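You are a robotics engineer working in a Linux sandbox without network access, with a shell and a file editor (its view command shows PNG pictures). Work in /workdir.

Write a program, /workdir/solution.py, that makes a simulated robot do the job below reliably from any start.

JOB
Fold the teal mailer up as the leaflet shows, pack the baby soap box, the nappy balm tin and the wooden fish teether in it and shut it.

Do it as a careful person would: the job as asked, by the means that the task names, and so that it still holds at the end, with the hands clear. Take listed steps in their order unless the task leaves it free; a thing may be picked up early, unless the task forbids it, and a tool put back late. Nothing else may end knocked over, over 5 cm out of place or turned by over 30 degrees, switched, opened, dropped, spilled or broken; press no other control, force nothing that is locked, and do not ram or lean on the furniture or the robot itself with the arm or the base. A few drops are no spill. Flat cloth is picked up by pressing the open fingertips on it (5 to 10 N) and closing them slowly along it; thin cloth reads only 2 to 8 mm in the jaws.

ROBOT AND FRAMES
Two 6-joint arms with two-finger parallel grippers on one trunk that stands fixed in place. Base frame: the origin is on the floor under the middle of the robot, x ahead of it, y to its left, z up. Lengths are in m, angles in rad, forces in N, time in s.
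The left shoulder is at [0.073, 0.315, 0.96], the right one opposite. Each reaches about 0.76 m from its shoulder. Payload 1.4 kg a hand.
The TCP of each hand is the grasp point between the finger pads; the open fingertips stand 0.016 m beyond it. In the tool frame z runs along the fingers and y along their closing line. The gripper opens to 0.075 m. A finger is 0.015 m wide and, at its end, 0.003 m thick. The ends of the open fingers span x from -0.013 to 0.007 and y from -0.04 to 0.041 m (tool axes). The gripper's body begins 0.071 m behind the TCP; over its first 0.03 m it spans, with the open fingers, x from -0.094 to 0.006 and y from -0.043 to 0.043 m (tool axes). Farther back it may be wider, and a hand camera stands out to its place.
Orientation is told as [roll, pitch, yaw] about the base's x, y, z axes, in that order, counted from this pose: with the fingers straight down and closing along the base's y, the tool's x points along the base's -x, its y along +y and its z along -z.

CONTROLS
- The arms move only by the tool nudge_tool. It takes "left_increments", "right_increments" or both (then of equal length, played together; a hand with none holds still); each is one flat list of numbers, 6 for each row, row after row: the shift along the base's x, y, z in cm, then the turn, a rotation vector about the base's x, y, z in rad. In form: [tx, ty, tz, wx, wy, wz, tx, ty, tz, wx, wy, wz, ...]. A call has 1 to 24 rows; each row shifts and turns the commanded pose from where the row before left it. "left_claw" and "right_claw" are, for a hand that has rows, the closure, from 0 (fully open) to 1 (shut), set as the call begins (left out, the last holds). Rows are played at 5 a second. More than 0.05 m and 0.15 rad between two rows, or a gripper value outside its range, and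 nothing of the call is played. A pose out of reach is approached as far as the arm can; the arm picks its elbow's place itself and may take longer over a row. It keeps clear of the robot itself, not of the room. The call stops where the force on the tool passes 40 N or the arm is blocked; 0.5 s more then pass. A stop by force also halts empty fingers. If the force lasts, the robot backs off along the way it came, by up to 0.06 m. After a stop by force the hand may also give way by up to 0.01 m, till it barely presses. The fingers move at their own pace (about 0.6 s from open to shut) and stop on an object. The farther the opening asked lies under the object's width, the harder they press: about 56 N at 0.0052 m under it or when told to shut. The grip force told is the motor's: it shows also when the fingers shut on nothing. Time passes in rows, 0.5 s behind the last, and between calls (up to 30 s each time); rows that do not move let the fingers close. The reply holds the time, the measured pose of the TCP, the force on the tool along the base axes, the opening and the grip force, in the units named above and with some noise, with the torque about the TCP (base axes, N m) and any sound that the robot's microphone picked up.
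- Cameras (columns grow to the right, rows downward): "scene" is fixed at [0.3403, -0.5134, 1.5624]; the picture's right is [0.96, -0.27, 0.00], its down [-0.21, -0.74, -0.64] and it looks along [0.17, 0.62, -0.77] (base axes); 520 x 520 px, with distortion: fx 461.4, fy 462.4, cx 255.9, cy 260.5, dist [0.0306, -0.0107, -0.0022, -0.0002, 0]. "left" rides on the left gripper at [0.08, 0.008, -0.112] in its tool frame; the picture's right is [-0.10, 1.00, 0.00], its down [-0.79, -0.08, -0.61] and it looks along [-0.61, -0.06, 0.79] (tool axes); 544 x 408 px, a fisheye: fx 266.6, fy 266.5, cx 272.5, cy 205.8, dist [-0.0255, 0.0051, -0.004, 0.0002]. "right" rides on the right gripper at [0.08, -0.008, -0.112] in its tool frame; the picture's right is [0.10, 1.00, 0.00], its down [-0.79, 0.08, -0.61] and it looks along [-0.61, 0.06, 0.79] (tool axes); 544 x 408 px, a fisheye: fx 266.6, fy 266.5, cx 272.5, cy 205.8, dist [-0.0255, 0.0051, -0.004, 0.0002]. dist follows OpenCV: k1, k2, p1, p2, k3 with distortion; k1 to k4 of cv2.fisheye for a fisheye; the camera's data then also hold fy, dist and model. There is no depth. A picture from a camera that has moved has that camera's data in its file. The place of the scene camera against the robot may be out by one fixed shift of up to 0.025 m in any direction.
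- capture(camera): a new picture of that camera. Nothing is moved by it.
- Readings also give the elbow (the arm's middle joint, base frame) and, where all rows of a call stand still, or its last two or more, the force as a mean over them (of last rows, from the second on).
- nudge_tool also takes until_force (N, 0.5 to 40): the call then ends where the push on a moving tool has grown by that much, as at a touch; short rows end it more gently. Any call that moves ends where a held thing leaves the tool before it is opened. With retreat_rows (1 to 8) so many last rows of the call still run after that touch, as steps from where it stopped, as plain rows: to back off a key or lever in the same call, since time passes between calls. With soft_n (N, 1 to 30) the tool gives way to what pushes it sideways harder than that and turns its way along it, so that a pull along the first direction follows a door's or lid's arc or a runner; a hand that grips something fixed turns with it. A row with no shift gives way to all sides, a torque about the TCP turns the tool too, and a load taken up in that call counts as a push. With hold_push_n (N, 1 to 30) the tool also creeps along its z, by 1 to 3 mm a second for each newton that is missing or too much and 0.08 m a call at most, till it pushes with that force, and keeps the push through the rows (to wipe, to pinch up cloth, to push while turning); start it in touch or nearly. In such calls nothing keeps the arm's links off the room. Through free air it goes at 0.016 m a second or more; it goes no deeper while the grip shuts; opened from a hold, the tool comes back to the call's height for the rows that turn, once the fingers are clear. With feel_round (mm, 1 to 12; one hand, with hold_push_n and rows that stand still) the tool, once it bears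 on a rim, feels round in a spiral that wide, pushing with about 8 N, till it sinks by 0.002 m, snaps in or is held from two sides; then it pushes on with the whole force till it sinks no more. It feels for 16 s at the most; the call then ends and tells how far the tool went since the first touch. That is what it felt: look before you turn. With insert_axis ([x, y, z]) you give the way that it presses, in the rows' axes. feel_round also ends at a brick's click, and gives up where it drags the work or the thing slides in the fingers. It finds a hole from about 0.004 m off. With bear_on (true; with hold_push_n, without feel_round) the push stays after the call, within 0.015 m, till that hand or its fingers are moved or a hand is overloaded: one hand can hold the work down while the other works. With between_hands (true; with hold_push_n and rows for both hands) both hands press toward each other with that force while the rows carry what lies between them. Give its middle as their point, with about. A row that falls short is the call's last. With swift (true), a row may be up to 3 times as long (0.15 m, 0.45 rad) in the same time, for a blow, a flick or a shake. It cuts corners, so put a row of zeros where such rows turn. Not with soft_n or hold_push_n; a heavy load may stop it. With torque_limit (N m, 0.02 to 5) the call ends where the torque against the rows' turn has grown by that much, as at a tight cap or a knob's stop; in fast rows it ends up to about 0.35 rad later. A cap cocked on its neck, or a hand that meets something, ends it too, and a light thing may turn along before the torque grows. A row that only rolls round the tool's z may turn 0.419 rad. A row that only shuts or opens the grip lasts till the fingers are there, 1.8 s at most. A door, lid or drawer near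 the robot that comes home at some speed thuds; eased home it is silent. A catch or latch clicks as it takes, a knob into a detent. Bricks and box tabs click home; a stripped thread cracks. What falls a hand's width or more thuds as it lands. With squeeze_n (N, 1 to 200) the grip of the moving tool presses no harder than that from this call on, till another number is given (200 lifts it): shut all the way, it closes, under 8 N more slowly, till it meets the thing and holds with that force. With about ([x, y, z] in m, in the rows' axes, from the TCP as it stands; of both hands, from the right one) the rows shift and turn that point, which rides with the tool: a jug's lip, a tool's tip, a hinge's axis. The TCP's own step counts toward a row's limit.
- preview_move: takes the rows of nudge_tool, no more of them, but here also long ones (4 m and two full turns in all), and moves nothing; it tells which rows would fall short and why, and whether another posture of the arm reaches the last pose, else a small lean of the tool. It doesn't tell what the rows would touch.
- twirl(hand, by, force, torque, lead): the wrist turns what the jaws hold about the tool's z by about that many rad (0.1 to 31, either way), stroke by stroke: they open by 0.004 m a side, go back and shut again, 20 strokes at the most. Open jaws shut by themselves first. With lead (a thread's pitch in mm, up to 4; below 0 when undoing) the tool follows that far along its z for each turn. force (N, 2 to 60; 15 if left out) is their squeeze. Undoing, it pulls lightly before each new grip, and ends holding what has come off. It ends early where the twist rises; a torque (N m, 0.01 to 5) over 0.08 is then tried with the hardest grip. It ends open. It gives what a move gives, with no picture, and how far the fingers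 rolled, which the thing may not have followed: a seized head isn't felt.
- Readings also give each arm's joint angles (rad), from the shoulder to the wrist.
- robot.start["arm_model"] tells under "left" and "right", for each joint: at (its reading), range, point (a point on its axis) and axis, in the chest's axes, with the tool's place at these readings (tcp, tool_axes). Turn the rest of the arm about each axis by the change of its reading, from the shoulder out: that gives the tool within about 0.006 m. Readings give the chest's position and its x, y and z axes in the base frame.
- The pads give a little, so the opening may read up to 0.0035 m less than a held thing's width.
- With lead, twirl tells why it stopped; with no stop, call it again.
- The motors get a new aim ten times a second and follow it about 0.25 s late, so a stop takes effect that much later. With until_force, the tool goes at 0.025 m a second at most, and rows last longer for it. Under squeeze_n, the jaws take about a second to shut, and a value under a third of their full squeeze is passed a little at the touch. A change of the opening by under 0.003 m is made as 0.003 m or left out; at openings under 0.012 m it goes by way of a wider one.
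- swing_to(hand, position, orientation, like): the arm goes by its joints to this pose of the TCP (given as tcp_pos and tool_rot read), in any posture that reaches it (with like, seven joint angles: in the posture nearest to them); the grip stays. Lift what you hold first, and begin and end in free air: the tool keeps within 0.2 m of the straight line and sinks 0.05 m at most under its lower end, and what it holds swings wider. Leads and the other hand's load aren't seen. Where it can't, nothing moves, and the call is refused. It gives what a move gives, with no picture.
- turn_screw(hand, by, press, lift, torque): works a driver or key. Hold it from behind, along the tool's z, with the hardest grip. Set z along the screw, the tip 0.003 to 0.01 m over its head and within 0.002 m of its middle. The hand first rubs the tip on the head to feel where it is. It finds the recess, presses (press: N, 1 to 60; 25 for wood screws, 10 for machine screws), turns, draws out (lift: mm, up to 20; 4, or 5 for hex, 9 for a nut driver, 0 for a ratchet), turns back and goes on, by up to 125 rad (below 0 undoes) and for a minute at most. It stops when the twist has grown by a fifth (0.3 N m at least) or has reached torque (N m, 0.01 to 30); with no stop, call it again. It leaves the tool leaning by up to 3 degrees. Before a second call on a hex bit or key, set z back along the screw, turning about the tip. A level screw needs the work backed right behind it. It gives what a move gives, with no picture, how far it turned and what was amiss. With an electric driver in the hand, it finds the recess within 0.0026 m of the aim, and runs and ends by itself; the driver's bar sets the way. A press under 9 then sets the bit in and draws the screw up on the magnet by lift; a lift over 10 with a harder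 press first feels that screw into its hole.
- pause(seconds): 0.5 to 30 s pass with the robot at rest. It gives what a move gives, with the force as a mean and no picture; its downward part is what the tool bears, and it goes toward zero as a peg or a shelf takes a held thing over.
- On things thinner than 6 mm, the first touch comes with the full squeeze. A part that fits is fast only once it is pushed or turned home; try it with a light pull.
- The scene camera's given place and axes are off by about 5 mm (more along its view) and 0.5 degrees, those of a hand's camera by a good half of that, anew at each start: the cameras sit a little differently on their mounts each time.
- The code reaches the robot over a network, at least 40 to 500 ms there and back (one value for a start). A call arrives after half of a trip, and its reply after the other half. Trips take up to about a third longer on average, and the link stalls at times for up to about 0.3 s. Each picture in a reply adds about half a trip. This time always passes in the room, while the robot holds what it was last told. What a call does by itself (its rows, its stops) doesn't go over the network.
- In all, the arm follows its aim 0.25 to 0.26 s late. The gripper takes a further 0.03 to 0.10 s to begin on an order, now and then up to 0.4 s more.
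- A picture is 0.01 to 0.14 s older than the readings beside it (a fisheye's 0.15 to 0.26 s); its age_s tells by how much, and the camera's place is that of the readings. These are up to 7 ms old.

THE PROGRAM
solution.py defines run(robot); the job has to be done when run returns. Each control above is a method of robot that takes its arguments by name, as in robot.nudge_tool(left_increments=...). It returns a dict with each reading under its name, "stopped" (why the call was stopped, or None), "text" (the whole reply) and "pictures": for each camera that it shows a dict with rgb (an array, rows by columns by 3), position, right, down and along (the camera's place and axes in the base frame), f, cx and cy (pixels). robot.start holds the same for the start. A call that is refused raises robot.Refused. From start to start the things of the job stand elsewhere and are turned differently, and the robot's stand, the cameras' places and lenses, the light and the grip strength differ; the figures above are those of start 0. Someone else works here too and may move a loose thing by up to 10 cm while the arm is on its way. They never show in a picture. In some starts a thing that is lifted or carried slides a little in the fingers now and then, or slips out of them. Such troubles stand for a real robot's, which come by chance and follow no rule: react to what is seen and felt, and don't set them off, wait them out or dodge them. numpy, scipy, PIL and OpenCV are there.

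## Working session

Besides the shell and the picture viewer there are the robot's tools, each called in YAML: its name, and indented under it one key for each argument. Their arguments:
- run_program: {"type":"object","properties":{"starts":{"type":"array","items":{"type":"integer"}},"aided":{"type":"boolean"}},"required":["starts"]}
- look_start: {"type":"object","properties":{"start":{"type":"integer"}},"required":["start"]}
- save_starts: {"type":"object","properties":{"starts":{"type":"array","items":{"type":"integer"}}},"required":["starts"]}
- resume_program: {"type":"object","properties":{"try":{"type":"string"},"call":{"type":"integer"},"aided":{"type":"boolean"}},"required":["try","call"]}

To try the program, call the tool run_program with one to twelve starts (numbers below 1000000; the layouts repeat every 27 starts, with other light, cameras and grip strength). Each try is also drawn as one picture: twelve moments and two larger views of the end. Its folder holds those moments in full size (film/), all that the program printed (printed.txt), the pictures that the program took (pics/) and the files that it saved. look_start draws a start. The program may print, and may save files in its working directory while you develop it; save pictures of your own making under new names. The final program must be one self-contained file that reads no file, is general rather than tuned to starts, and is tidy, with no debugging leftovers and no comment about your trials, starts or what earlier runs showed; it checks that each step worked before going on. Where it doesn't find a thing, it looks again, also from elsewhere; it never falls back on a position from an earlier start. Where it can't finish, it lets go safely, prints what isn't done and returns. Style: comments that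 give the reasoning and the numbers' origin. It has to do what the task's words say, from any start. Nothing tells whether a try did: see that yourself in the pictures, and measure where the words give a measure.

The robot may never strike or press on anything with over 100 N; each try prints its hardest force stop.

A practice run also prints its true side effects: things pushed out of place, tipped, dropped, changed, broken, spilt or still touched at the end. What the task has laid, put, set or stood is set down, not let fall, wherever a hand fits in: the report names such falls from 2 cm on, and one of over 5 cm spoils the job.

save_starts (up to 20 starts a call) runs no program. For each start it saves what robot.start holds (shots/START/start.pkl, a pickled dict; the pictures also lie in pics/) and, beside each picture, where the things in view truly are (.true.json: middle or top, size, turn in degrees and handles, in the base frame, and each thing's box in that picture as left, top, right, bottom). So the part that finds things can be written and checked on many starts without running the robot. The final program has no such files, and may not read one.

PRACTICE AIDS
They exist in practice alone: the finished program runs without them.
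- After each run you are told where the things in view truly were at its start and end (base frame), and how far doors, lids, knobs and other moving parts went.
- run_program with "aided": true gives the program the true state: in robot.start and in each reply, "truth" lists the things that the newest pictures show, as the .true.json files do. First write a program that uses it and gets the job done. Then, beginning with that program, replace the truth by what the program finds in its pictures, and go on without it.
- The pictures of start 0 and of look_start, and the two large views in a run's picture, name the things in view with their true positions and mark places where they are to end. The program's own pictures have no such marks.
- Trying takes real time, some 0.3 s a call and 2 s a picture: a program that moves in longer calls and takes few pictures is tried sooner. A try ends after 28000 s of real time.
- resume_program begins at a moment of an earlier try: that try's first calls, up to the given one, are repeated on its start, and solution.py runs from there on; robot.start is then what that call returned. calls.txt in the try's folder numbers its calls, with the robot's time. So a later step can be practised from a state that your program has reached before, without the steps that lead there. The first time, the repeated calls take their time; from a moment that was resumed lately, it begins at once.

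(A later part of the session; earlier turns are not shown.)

resume_program:
  try: "061_start9"
  call: 209
  aided: true

```text
start 9: the program ran to its end; ended at 292 s after 18 calls; force stops 0; side effects: gift mailer right side is still touched; gift mailer right inner is still touched; picture: runs/062_start9/film.png
truly, at the start (base frame, m): teal mailer middle [0.333, 0.003, 0.741], turned -91.0 degrees; baby soap box middle [0.469, 0.451, 0.749], turned 64.0 degrees; teal mailer inside top [0.337, 0.003, 0.743], turned -91.0 degrees; nappy balm tin middle [0.491, 0.267, 0.749], turned -99.0 degrees; wooden fish teether middle [0.286, -0.413, 0.749], turned 152.0 degrees; teal mailer right outer wall middle [0.33, -0.13, 0.741], turned to -0.0 degrees (shut 90.0, open 0.0); teal mailer right wall top middle [0.329, -0.162, 0.741], turned to 0.0 degrees (shut 90.0, open 0.0); teal mailer right front ear middle [0.249, -0.119, 0.741], turned to -0.0 degrees (shut 90.0, open 0.0); teal mailer right back ear middle [0.412, -0.123, 0.741], turned to 0.0 degrees (shut 90.0, open 0.0); teal mailer right inner wall middle [0.329, -0.194, 0.741], turned to 0.0 degrees (shut 90.0, open 0.0); teal mailer front wall middle [0.25, 0.005, 0.741], turned to 0.0 degrees (shut 90.0, open 0.0); teal mailer back wall middle [0.416, 0.001, 0.741], turned to -0.0 degrees (shut 90.0, open 0.0); teal mailer left wall top middle [0.337, 0.167, 0.741], turned to 0.0 degrees (shut 90.0, open 0.0); teal mailer left outer wall middle [0.336, 0.135, 0.741], turned to -0.0 degrees (shut 90.0, open 0.0); teal mailer left front ear middle [0.254, 0.128, 0.741], turned to -0.0 degrees (shut 90.0, open 0.0); teal mailer left inner wall middle [0.338, 0.199, 0.741],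 turned to 0.0 degrees (shut 90.0, open 0.0)
truly, at the end (base frame, m): teal mailer middle [0.419, -0.014, 0.741], turned -86.0 degrees; baby soap box middle [0.469, 0.451, 0.749], turned 64.0 degrees; teal mailer inside top [0.423, -0.014, 0.743], turned -86.0 degrees; nappy balm tin middle [0.491, 0.267, 0.749], turned -99.0 degrees; wooden fish teether middle [0.286, -0.413, 0.749], turned 152.0 degrees; teal mailer right inner wall middle [0.424, -0.102, 0.777], turned to 100.7 degrees (shut 90.0, open 0.0); teal mailer right outer wall middle [0.425, -0.118, 0.771], turned to 88.2 degrees (shut 90.0, open 0.0); teal mailer right wall top middle [0.425, -0.116, 0.802], turned to 56.4 degrees (shut 90.0, open 0.0); teal mailer right back ear middle [0.455, -0.112, 0.769], turned to 89.4 degrees (shut 90.0, open 0.0); teal mailer right front ear middle [0.353, -0.142, 0.761], turned to -1.3 degrees (shut 90.0, open 0.0); teal mailer left front ear middle [0.356, 0.084, 0.778], turned to 85.5 degrees (shut 90.0, open 0.0); teal mailer front wall middle [0.345, -0.019, 0.762], turned to 45.5 degrees (shut 90.0, open 0.0); teal mailer back wall middle [0.472, -0.011, 0.771], turned to 90.4 degrees (shut 90.0, open 0.0); teal mailer right lid wing middle [0.5, -0.122, 0.848], turned to 12.5 degrees (shut 90.0, open 0.0); teal mailer left back ear middle [0.442, 0.09, 0.769], turned to 83.8 degrees (shut 90.0, open 0.0); teal mailer lid middle [0.497, -0.009, 0.846], turned to -28.8 degrees (shut 90.0, open 0.0)
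truly, parts that move: teal mailer right outer wall turns from 90 (shut) to 0 (open) degrees: -0 at the start, -0.2 to 90.5 on the way, 88.2 at the end; teal mailer right wall top turns from 90 (shut) to 0 (open) degrees: 0 at the start, 0 to 69.2 on the way, 56.4 at the end; teal mailer right front ear turns from 90 (shut) to 0 (open) degrees: -0 at the start, -4.7 to -0 on the way, -1.3 at the end; teal mailer right back ear turns from 90 (shut) to 0 (open) degrees: 0 at the start, -19.2 to 172 on the way, 89.4 at the end; teal mailer right inner wall turns from 90 (shut) to 0 (open) degrees: 0 at the start, 0 to 115.1 on the way, 100.7 at the end; teal mailer front wall turns from 90 (shut) to 0 (open) degrees: 0 at the start, 0 to 90.4 on the way, 45.5 at the end; teal mailer back wall turns from 90 (shut) to 0 (open) degrees: -0 at the start, -0 to 92.6 on the way, 90.4 at the end; teal mailer left wall top turns from 90 (shut) to 0 (open) degrees: 0 at the start, 0 to 0.1 on the way, 0.1 at the end
state 274.4_0.4048_0.0933_0.7592_0.4105_-0.0937_0.7855.pkl 0.0003 274.4
#3 open [97 -8 24] F [-2  2  0] F=? B=? oR=88 tR=58 iR=97 box [-1  0] 0
#6 away [97 -8 24] F [-1  1 -1] F=45 B=91 oR=87 tR=54 iR=92 box [ 7 -1] 1
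#8 up [ 83 -11  36] F [0 2 0] F=45 B=91 oR=86 tR=52 iR=88 box [-3 -1] 0
#10 24 [ 89 -10  29] F [ 0 -1  2] F=45 B=91 oR=88 tR=57 iR=100 box [-5 -1] 1
#12 14 [94 -8 21] F [-1 -1  3] F=45 B=91 oR=90 tR=63 iR=110 box [-5  0] 0
#14 shut [93 -6 22] F [-1 -2 16] F=46 B=91 oR=90 tR=65 iR=115 box [-6  1] -1
0.0084
#17 open [97 -9 14] F [ 0 -1  4] F=46 B=90 oR=88 tR=56 iR=101 box [5 0] 0
calls 18 {'F': 46, 'B': 90, 'lid': -29, 'eFR': -1, 'eBR': 89, 'oR': 88, 'tR': 56, 'iR': 101, 'wR': 12, 'eFL': 86, 'eBL': 84}
```

```bash
cd /workdir; ls; ls runs | tail -8; wc -l tools/*.py; cat solution.py
```

```text
pics
runs
shots
solution.py
start0
tools
v
055_start9
056_start9
057_start9
058_start9
059_start9
060_start9
061_start9
062_start9
  107 tools/base.py
   45 tools/box.py
   10 tools/c1.py
   25 tools/c2.py
   31 tools/c3.py
   36 tools/c4.py
   10 tools/c5.py
   18 tools/c6.py
   28 tools/cam.py
  120 tools/dev.py
   47 tools/flat.py
   70 tools/geo.py
  139 tools/mo.py
   31 tools/mock.py
   15 tools/mont.py
   25 tools/o1.py
   80 tools/steps.py
  837 total
import sys; sys.path.insert(0,'/workdir/tools')
from steps import *
@guarded
def run(j,L,R):
    j.snap('scene'); j.sync(); K='F B oR tR iR'
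    def see(tag,h=R): j.snap('left'); j.say(tag,h,K)
    L.grip(20); see('open'); L.move(shift(L.goal,0,0,90),step=15); L.travel(at((-10,-60,110),att(180,45,20))); see('away'); j.sync()
    R.move(ST(85,36),op=40); see('up')
    R.move(ST(93,26),op=24,step=4); see('24')
    R.move(ST(98,17),op=14,step=4); see('14')
    R.move(ST(100,12),op=0,step=4); see('shut'); print(j.r['right_opening']); j.snap('right')
    R.grip(30); see('open'); j.snap('right')
```

```bash
cd /workdir; cat tools/mo.py; cat tools/steps.py
```

```text
"""motion layer, second version: poses in the box frame in mm, z = 0 on the table"""
from dev import *
HZ=1.4
def Rx(a): return rod((1,0,0),np.radians(a))
def Ry(a): return rod((0,1,0),np.radians(a))
def Rz(a): return rod((0,0,1),np.radians(a))
def att(cam,back=0,side=0): return Rz(cam)@Rx(-side)@Ry(back)@np.diag([1.,-1,-1])
def at(tip,R,off=0):
    """frame at the finger tip; off: shift of that tip from the hand's middle along tool y"""
    return T(R,np.array(tip,float)-R[:,1]*off)
MIR=np.diag([-1.,1,1,1]); FLY=np.diag([1.,-1,1,1])
def mirror(M): return MIR@M@FLY
def panel(n,ang):
    F=frames({k:np.radians(v) for k,v in ang.items()})[n]; return T(F[:3,:3],F[:3,3]*1000+[0,0,HZ])
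TIPT=np.array([.002,0,.0165])
KP=np.array([300,400,350,16,15,11.]); FLEX=np.array([.001,.0011,.0011,.005,.005,.005])
class Hand:
    def __init__(s,job,name,st):
        s.job=job; s.name=name; s.arm=Arm(st,name); s.cal=calib9()[name]; s.bias=np.zeros(3); s.op=1000*job.r[name+'_opening']; s.reset()
    def reset(s):
        s.cmd=pose_of(s.job.r,s.name); s.q=q_of(s.job.r,s.name); s.goal=s.now(); s.f=np.zeros(3)
    def now(s):
        a=s.arm; M=pose_of(s.job.r,s.name); q,_=a.ik(M,q_of(s.job.r,s.name)); A,pts,axs,_=a.fk(q,True); F=s.job.Mb[:3,:3]@s.force()
        load=np.cross(axs,app(A,TIPT)-pts)@F*np.clip(np.linalg.norm(F)/3-1,0,1)
        W=inv(s.job.Mb)@a.fk(q+dq_of(a,s.cal,q)+FLEX*load)
        return T(W[:3,:3],1000*app(W,TIPT))
    def tip(s): return s.now()[:3,3]
    def force(s): return s.job.Mb[:3,:3].T@np.array(s.job.r.get(s.name+'_mean force',s.job.r[s.name+'_wrist_force']))
    def command(s,M,f):
        a=s.arm; W=s.job.Mb@T(M[:3,:3],M[:3,3]/1000); t=W[:3,3].copy(); W[:3,3]-=W[:3,:3]@TIPT
        qt,e=a.ik(W,s.q)
        if e>1e-3: print('  unreachable',s.name,np.round(M[:3,3]),np.round(qt,2),round(e,3))
        s.q=q=qt
        for _ in range(2): q=qt-dq_of(a,s.cal,q)
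        A,pts,axs,_=a.fk(q,True); C=a.fk(q+np.cross(axs,t-pts)@(s.job.Mb[:3,:3]@f)*(1/KP+FLEX)); C[:3,3]-=s.bias
        return C
    def rows(s,keys,step):
        out=[]
        for k in keys:
            M,f=k if isinstance(k,tuple) else (k,(0,0,0)); f=np.array(f,float); A=s.goal
            n=int(max(1,np.ceil(np.linalg.norm(M[:3,3]-A[:3,3])/step),np.ceil(np.linalg.norm(lg(M[:3,:3]@A[:3,:3].T))/min(.12,step*.012)),np.ceil(np.linalg.norm(f-s.f)/5)))
            out+=[s.command(interp(A,M,(i+1)/n),s.f+(f-s.f)*(i+1)/n) for i in range(n)]; s.goal=M; s.f=f
        return out
    def move(s,*keys,step=10,op=None,**kw): return s.job.play({s:s.rows(keys,step)},{s:op},**kw)
    def travel(s,*keys,op=None):
        s.move(*keys,step=35,op=op); e=pose_of(s.job.r,s.name)[:3,3]-s.cmd[:3,3]; s.bias+=.3*(e-s.bias)
    def swing(s,M):
        C=s.command(M,np.zeros(3)); C[:3,3]+=s.bias; s.bias*=0
        s.job.call('swing_to',hand=s.name,position=[float(x) for x in C[:3,3]],orientation=[float(x) for x in to_rpy(C[:3,:3])]); s.cmd=C; s.goal=M; s.f=np.zeros(3); s.job.keep()
        print('  swing',np.round(1000*(pose_of(s.job.r,s.name)-C)[:3,3],1))
    def grip(s,op,**kw): return s.job.play({s:[s.cmd]},{s:op},**kw)
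    def touch(s,M,n,deep=14):
        """down on to M in small steps, then press with n; returns the contact as measured"""
        s.move(shift(M,0,0,5),step=10); f0=min(2,s.force()[2])
        for d in np.arange(2,-deep,-2.5):
            s.move(shift(M,0,0,d))
            if s.force()[2]>max(7,f0+6): break
        P=T(M[:3,:3],s.tip()); s.goal=P; s.f=-s.force(); s.move((P,(0,0,-n)))
        print('  touch',np.round(P[:3,3],1),np.round(s.tip(),1),np.round(s.force())); return P
    def give(s):
        A,pts,axs,_=s.arm.fk(s.q,True); Jm=np.cross(axs,app(A,TIPT)-pts)@s.job.Mb[:3,:3]
        return 1000*Jm.T@(Jm*(1/KP+FLEX)[:,None])
    def follow(s,M,f,step=8,gain=.8,top=14):
        s.move((M,f),step=step); e=M[:3,3]-s.tip(); f=f+gain*np.linalg.solve(s.give()+1.0*np.eye(3),e)
        s.e=e; return f*min(1,top/np.linalg.norm(f))
    def preview(s,*Ms):
        q=s.q; A=s.cmd; rows=[]
        for M in Ms:
            B=s.command(M,np.zeros(3)); rows+=list(100*(B[:3,3]-A[:3,3]))+list(lg(B[:3,:3]@A[:3,:3].T)); A=B
        out=np.round(s.q,1); s.q=q
        return out,s.job.robot.preview_move(**{s.name+'_increments':[float(x) for x in rows]})['text']
    def back(s,d,step=12,op=None):
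        M=s.goal; s.move(T(M[:3,:3],M[:3,3]-M[:3,2]*d),step=step,op=op)
def shift(M,*d): return T(M[:3,:3],M[:3,3]+d)
class Job:
    def __init__(s,robot,start=9):
        st=pickle.load(open('/workdir/shots/%d/start.pkl'%start,'rb')); s.robot=robot; s.r=robot.start; s.log=[]; s.trace=[]; s.ang={k:0. for k in HINGES}; s.n=0
        s.Mb=None; s.truth(s.r); s.Mb=T(rz(-np.pi/2),(.38,0,.74)) if s.Mb is None else s.Mb; s.L=Hand(s,'left',st); s.R=Hand(s,'right',st)
        if s.r['time_s']>0:
            me=np.r_[s.r['time_s']/2000,s.r['left_tcp_pos'],s.r['right_tcp_pos']]
            d,f=min((np.linalg.norm(np.array([float(x) for x in f[:-4].split('_')])/[2000,1,1,1,1,1,1]-me),f) for f in os.listdir('/workdir/v/states')); print('state',f,round(d,4),s.r['time_s'])
            if d<.003:
                s.Mb,ang,hs=pickle.load(open('/workdir/v/states/'+f,'rb')); s.ang={**ang,**s.seen}; s.Mnow=getattr(s,'Mnow',s.Mb)
                for h,d in zip((s.L,s.R),hs): h.__dict__.update(d)
            else: print('NO STATE')
    def key(s): return '/workdir/v/states/%.1f_%s.pkl'%(s.r['time_s'],'_'.join('%.4f'%x for x in list(s.r['left_tcp_pos'])+list(s.r['right_tcp_pos'])))
    def keep(s): pickle.dump((s.Mb,s.ang,[{k:getattr(h,k) for k in('cmd','q','goal','f','bias','op')} for h in(s.L,s.R)]),open(s.key(),'wb'))
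    def truth(s,r):
        Mb,ang=true_state(r.get('truth')); s.ang.update(ang); s.seen=ang
        if Mb is not None:
            Mb[2,3]=.74; s.Mnow=Mb
            if s.Mb is None: s.Mb=Mb
    def sync(s):
        D=inv(s.Mnow)@s.Mb; D[:3,3]*=1000; s.Mb=s.Mnow
        for h in (s.L,s.R): h.goal=D@h.goal
    def call(s,f,**a):
        s.r=getattr(s.robot,f)(**a); s.n+=1; s.truth(s.r)
        extra=[l for l in s.r['text'].split('\n') if not l.startswith(('time_s','left_','right_','chest','left joints','right joints','stops so far'))]
        if extra: print('  !',extra)
        return extra
    def play(s,paths,ops={},**kw):
        n=max(len(p) for p in paths.values()); inc={}
        for h,p in paths.items():
            rows=[]
            for B in p:
                A=h.cmd; d=np.r_[100*(B[:3,3]-A[:3,3]),lg(B[:3,:3]@A[:3,:3].T)]; h.cmd=B
                m=int(max(1,np.ceil(np.linalg.norm(d[:3])/4.8),np.ceil(np.linalg.norm(d[3:])/.145))); rows+=[d/m]*m
            inc[h]=rows
        n=max(len(r) for r in inc.values())
        for k in range(0,n,24):
            a={}
            for h,rows in inc.items():
                a[h.name+'_increments']=[float(x) for r in (rows+[np.zeros(6)]*n)[k:min(n,k+24)] for x in r]
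                if ops.get(h) is not None: a[h.name+'_claw']=1-ops[h]/75; h.op=ops[h]
            extra=s.call('nudge_tool',**a,**kw)
            if s.r['stopped'] or any('short' in l for l in extra):
                for h in paths: h.reset()
                raise Abort()
        s.keep(); s.trace+=[(h.name,h.cmd,h.f.copy(),{k:v for k,v in s.r.items() if k.startswith(h.name)}) for h in paths]
    def true_tip(s,h):
        s.call('pause',seconds=.5); s.snap(h.name); p=s.log[-1]['pic']; x=h.cal; M=pose_of(s.r,h.name); X=inv(M)@cam_pose(p)@T(rv(x[3:6]),x[:3])
        N=h.now(); W=s.Mb@T(N[:3,:3],N[:3,3]/1000-N[:3,:3]@TIPT); Mb=shift(s.Mnow,0,0,.0014)
        C,r,ok,H,m,P=fit_cam(with_pose(p,W@X),Mb,(14,10,6,4,3,2)); return np.round(1000*app(inv(s.Mb)@C@inv(X),TIPT),1),int(ok.sum())
    def snap(s,c,tag=''):
        r=s.robot.capture(camera=c); s.n+=1; s.truth(r)
        s.log.append(dict(tag=tag,cam=c,pic=r['pictures'][c],r={k:v for k,v in s.r.items() if k not in('pictures','text')},truth=r.get('truth'),ang=dict(s.ang),Mb=s.Mnow))
    def say(s,tag,h=None,keys=''):
        d=inv(s.Mb)@s.Mnow
        print('#%d'%s.n,tag,*([np.round(h.tip()).astype(int),'F',np.round(h.force()).astype(int)] if h else []),' '.join('%s=%s'%(k,round(s.seen[k]) if k in s.seen else '?') for k in keys.split()),'box',np.round(1000*d[:2,3]).astype(int),round(np.degrees(np.arctan2(d[1,0],d[0,0]))))
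def guarded(f):
    def run(robot):
        j=Job(robot)
        try: f(j,j.L,j.R)
        except Abort:
            import traceback; print('ABORT at',[(os.path.basename(x.filename),x.lineno) for x in traceback.extract_tb(sys.exc_info()[2]) if 'solution' in x.filename or 'steps' in x.filename])
            for c in ('scene','left','right'): j.snap(c,'abort')
        print('calls',j.n,{k:round(v) for k,v in j.ang.items() if abs(v)>1})
        pickle.dump(j.log,open('log.pkl','wb')); pickle.dump(j.trace,open('trace.pkl','wb'))
    return run
from mo import *
def park(h):
    M=at((230,-60,170),att(-70,15,10)); h.travel(M if h.name=='right' else mirror(M))
def frame(u,v,az): return T(Rz(az),(u,v,0))
def scoop(j,h,F,length,rise,R,n=10,keys=''):
    """F: frame on the hinge, x towards the free edge, z up; the edge is rubbed upward"""
    def P(a,r,z=0): a=np.radians(a); return T(F[:3,:3]@R,app(F,[r*np.cos(a),0,r*np.sin(a)+z]))
    def f(a,n): a=np.radians(a); return F[:3,:3]@[-n*np.cos(a),0,-n*np.sin(a)]
    h.travel(P(0,length+9,40),op=0); z=h.touch(P(0,length+9),3)[2,3]
    h.move((P(0,length-2,z),f(0,3)+[0,0,-3]),step=3); j.say('edge',h); r=(inv(F)@h.now())[0,3]
    h.goal=P(0,r,z); h.move((P(0,r,z),f(0,n)+[0,0,-2])); j.say('loaded',h)
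    h.move(*[(P(a,r,z),f(a,n)) for a in np.linspace(0,rise,6)[1:]],step=3); j.say('lifted',h,keys)
    h.move(P(rise,r+10,z),step=6); h.move(P(rise,r+14,z+20))
def polar(F,a,r,R,y=0): a=np.radians(a); return T(F[:3,:3]@R,app(F,[r*np.cos(a),y,r*np.sin(a)]))
def tilt(phi): return T(p=(0,54,0))@T(Rx(-phi))@T(p=(0,-54,0))
def PF(F,lean=30,u=45,r=36): return panel('F',dict(F=F))@at((u,-54-r,0),att(0,lean,-90))
def WG(B,lid,w,back,d=20): return panel('wR',dict(B=B,lid=lid,wR=w))@at((92.3+d+12,168,0),att(-90,back,90))@T(p=(0,0,12))
def rebase(j,Mb):
    j.Mnow=Mb; j.sync()
def place(x,y,yaw): return T(rz(np.radians(yaw)),(x,y,.74))
def sd(h,M): return M if h.name=='right' else mirror(M)
def EF(a,F=90,r=36,z=22,off=-4): return at(app(panel('eFR',dict(F=F,eFR=a)),(99.8+r,-54-z,off)),att(-90,np.interp(a,[0,165],[25,-5]),45))
def EB(a,B=90,r=36,z=22,off=-4):
    k=[0,45,90,135,165]; return at(app(panel('eBR',dict(B=B,eBR=a)),(99.8+r,54+z,off)),att(-90,np.interp(a,k,[0,10,25,40,45]),np.interp(a,k,[48,46,40,25,20])))
def CH(o,t,i,side,op=0,s=38,v=-10,back=15,off=-3):
    """inner finger's tip on the inner wall's outer face, s from its hinge"""
    p=app(panel('iR',dict(oR=o,tR=t,iR=i)),(168.1+s,v,off)); R=att(-90,back,side)
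    return T(R,p+R[:,1]*np.sign(R[0,1])*op/2)
def ST(u,z,v=-10,back=20,side=0): return at((u,v,z),att(-90,back,side))
def ears(j,h,B=78):
    S=lambda M: sd(h,M); s=h.name[0].upper(); K='F B eF%s eB%s'%(s,s)
    h.travel(S(shift(EF(-25),20,0,70)),op=0); h.move(S(EF(-25)),step=15)
    h.move(*[S(EF(x)) for x in np.linspace(0,172,9)],step=10); j.snap('scene'); j.say('front',h,K)
    h.move(S(EF(130)),S(EF(100)),S(EF(75)),S(shift(EF(70),20,0,60)),step=15); j.snap('scene'); j.sync()
    h.travel(S(at((180,40,80),att(-90,5,45))),S(shift(EB(-45,B,z=26,r=36),40,15,30))); h.move(S(EB(-45,B,z=26,r=36)),step=15); j.snap(h.name); j.say('at',h,K)
    h.move(*[S(EB(x,B+4)) for x in np.linspace(-25,172,11)],step=10); j.snap('scene'); j.say('back',h,K)
    h.move(S(EB(130,B)),S(EB(100,B)),S(EB(70,B)),step=15); j.snap('scene'); j.say('off',h,K)
def upright(j,h):
    S=lambda M: sd(h,M); A=att(-90,0,60)
    h.move(S(at((135,45,40),A)),S(at((135,85,40),A)),S(at((85,83,45),A)),step=15); h.move(S(at((85,62,46),A)),(S(at((85,58,46),A)),(0,-3,0)),step=6); j.snap('scene'); j.say('push',h,'F B lid')
    h.move(S(at((85,64,46),A)),step=2); j.snap('scene'); j.say('ease',h,'F B lid'); h.move(S(at((85,74,45),A)),step=2); j.snap('scene'); j.say('ease',h,'F B lid'); h.move(S(at((140,78,55),A)),step=15); j.snap('scene'); j.say('up',h,'F B lid')
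def chain(j,h,g):
    S=lambda M: sd(h,M); s=h.name[0].upper(); K='F B eF{0} eB{0} o{0} t{0} i{0}'.format(s); sg=1 if s=='R' else -1
    G=T(g.goal[:3,:3],g.tip()); g.goal=G; Hd=lambda ph: T(p=(-sg*105,0,0))@T(Ry(-sg*ph))@T(p=(sg*105,0,0))@G
    h.travel(S(at((250,-10,70),att(-90,10,45)))); h.move(S(at((242,-10,7),att(-90,10,45))))
    g.move((Hd(4),(0,0,-10)),(Hd(8),(0,0,-10))); j.snap('scene'); j.snap(h.name,'rolled'); j.say('rolled',g,K); print([ (t['centre'],t['tilt']) for t in j.log[-1]['truth'] if t['name']=='teal mailer'])
    h.move(S(at((208,-10,7),att(-90,10,45))),S(at((208,-10,17),att(-90,10,45)))); g.move((Hd(4),(0,0,-10)),(Hd(0),(0,0,-20))); j.snap('scene'); j.say('flat',g,K); j.sync()
    h.move(S(CH(25,0,0,45)),S(CH(40,0,0,40))); j.snap('scene'); j.say('40',h,K)
    h.move(S(CH(55,0,0,30,44)),op=44,step=7)
    h.move(S(CH(75,0,0,25,44)),S(CH(92,0,0,20,44))); j.snap('scene'); j.say('90',h,K)
    h.move(S(CH(92,25,0,15,44)),S(CH(92,50,0,10,44))); j.snap('scene'); j.say('t50',h,K)
    h.move(S(CH(92,70,0,5,44)),S(CH(90,90,0,0,44))); j.snap('scene'); j.snap(h.name,'t90'); j.say('t90',h,K)
    h.move(S(CH(90,90,30,0,44))); j.snap('scene'); j.say('i30',h,K)
    h.move(S(ST(83,25))); j.snap('scene'); j.snap(h.name,'down'); j.say('down',h,K)
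    h.move(S(ST(91,23)),op=27,step=4); j.snap('scene'); j.say('27',h,K)
    h.move(S(ST(100,22)),op=0,step=4); j.snap('scene'); j.snap(h.name,'shut'); j.say('shut',h,K); print(j.r[h.name+'_opening'])
def front(j,L,R,pv=85,B=80):
    K='B lid wR F'
    R.travel(at((190,-30,190),att(0,25,-20)),op=64); j.snap('scene'); j.sync(); j.say('free',R,K)
    def D(phi): return T(p=(0,pv,0))@T(Rx(-phi))@T(p=(0,-pv,0))
    A=att(180,15,45); A2=att(180,25,20)
    def lidp(phi,off,A,lid=-27): return T(A,(D(phi)@panel('lid',dict(B=B,lid=lid))@[0,190,off,1])[:3])
    L.move(shift(L.goal,0,0,12)); L.travel(at((0,10,90),A),lidp(0,45,A)); L.move(*[lidp(p,3,interp(T(A),T(A2),p/45)[:3,:3]) for p in (0,10,20,30,45)],step=8); j.snap('scene','tip'); j.say('tipped',L,K)
    print([ (t['centre'],t['tilt']) for t in j.log[-1]['truth'] if t['name']=='teal mailer'])
    G=lambda k: D(45)@PF(0,30,45,32+k)
    R.travel(G(60)); j.snap('right','prefork'); R.move(G(0)); j.snap('right','fork'); R.grip(0); print(j.r['right_opening']); j.snap('scene','pinch'); j.say('pinch',R,K)
    if j.r['right_opening']<.001: raise Abort()
    L.back(50); L.travel(at((-200,30,200),att(200,20,20)))
    rebase(j,place(.41,0,-90)); H=lambda phi,F,z=0,r=36: shift(tilt(phi)@PF(F,r=r),0,0,z)
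    R.move(H(45,0,25),H(35,25,20),H(22,55,12),H(8,80,8),H(0,90,12)); j.snap('scene','F'); j.say('F',R,K)
    P=R.touch(H(0,90),8); r=P[2,3]-1.4; print('r',r)
    R.move((H(0,105,r=r),(0,2,-8)),(H(0,118,r=r),(0,4,-8)),step=6); j.say('over',R,K)
    R.move((H(0,90,r=r),(0,0,-10))); j.snap('scene','held'); j.snap('left','held'); j.say('held',R,K+' eBR eBL')
def settle(h,n):
    h.goal=h.now(); h.f=-h.force(); f=n; p=h.tip()
    for k in range(5):
        M=T(h.goal[:3,:3],np.r_[p[:2],h.tip()[2]]); h.move((M,(0,0,-f))); print('  settle',np.round(h.tip()),np.round(h.force()))
        e=n-h.force()[2]
        if abs(e)<3: break
        f=np.clip(f+.6*e,n-8,n+10)
```

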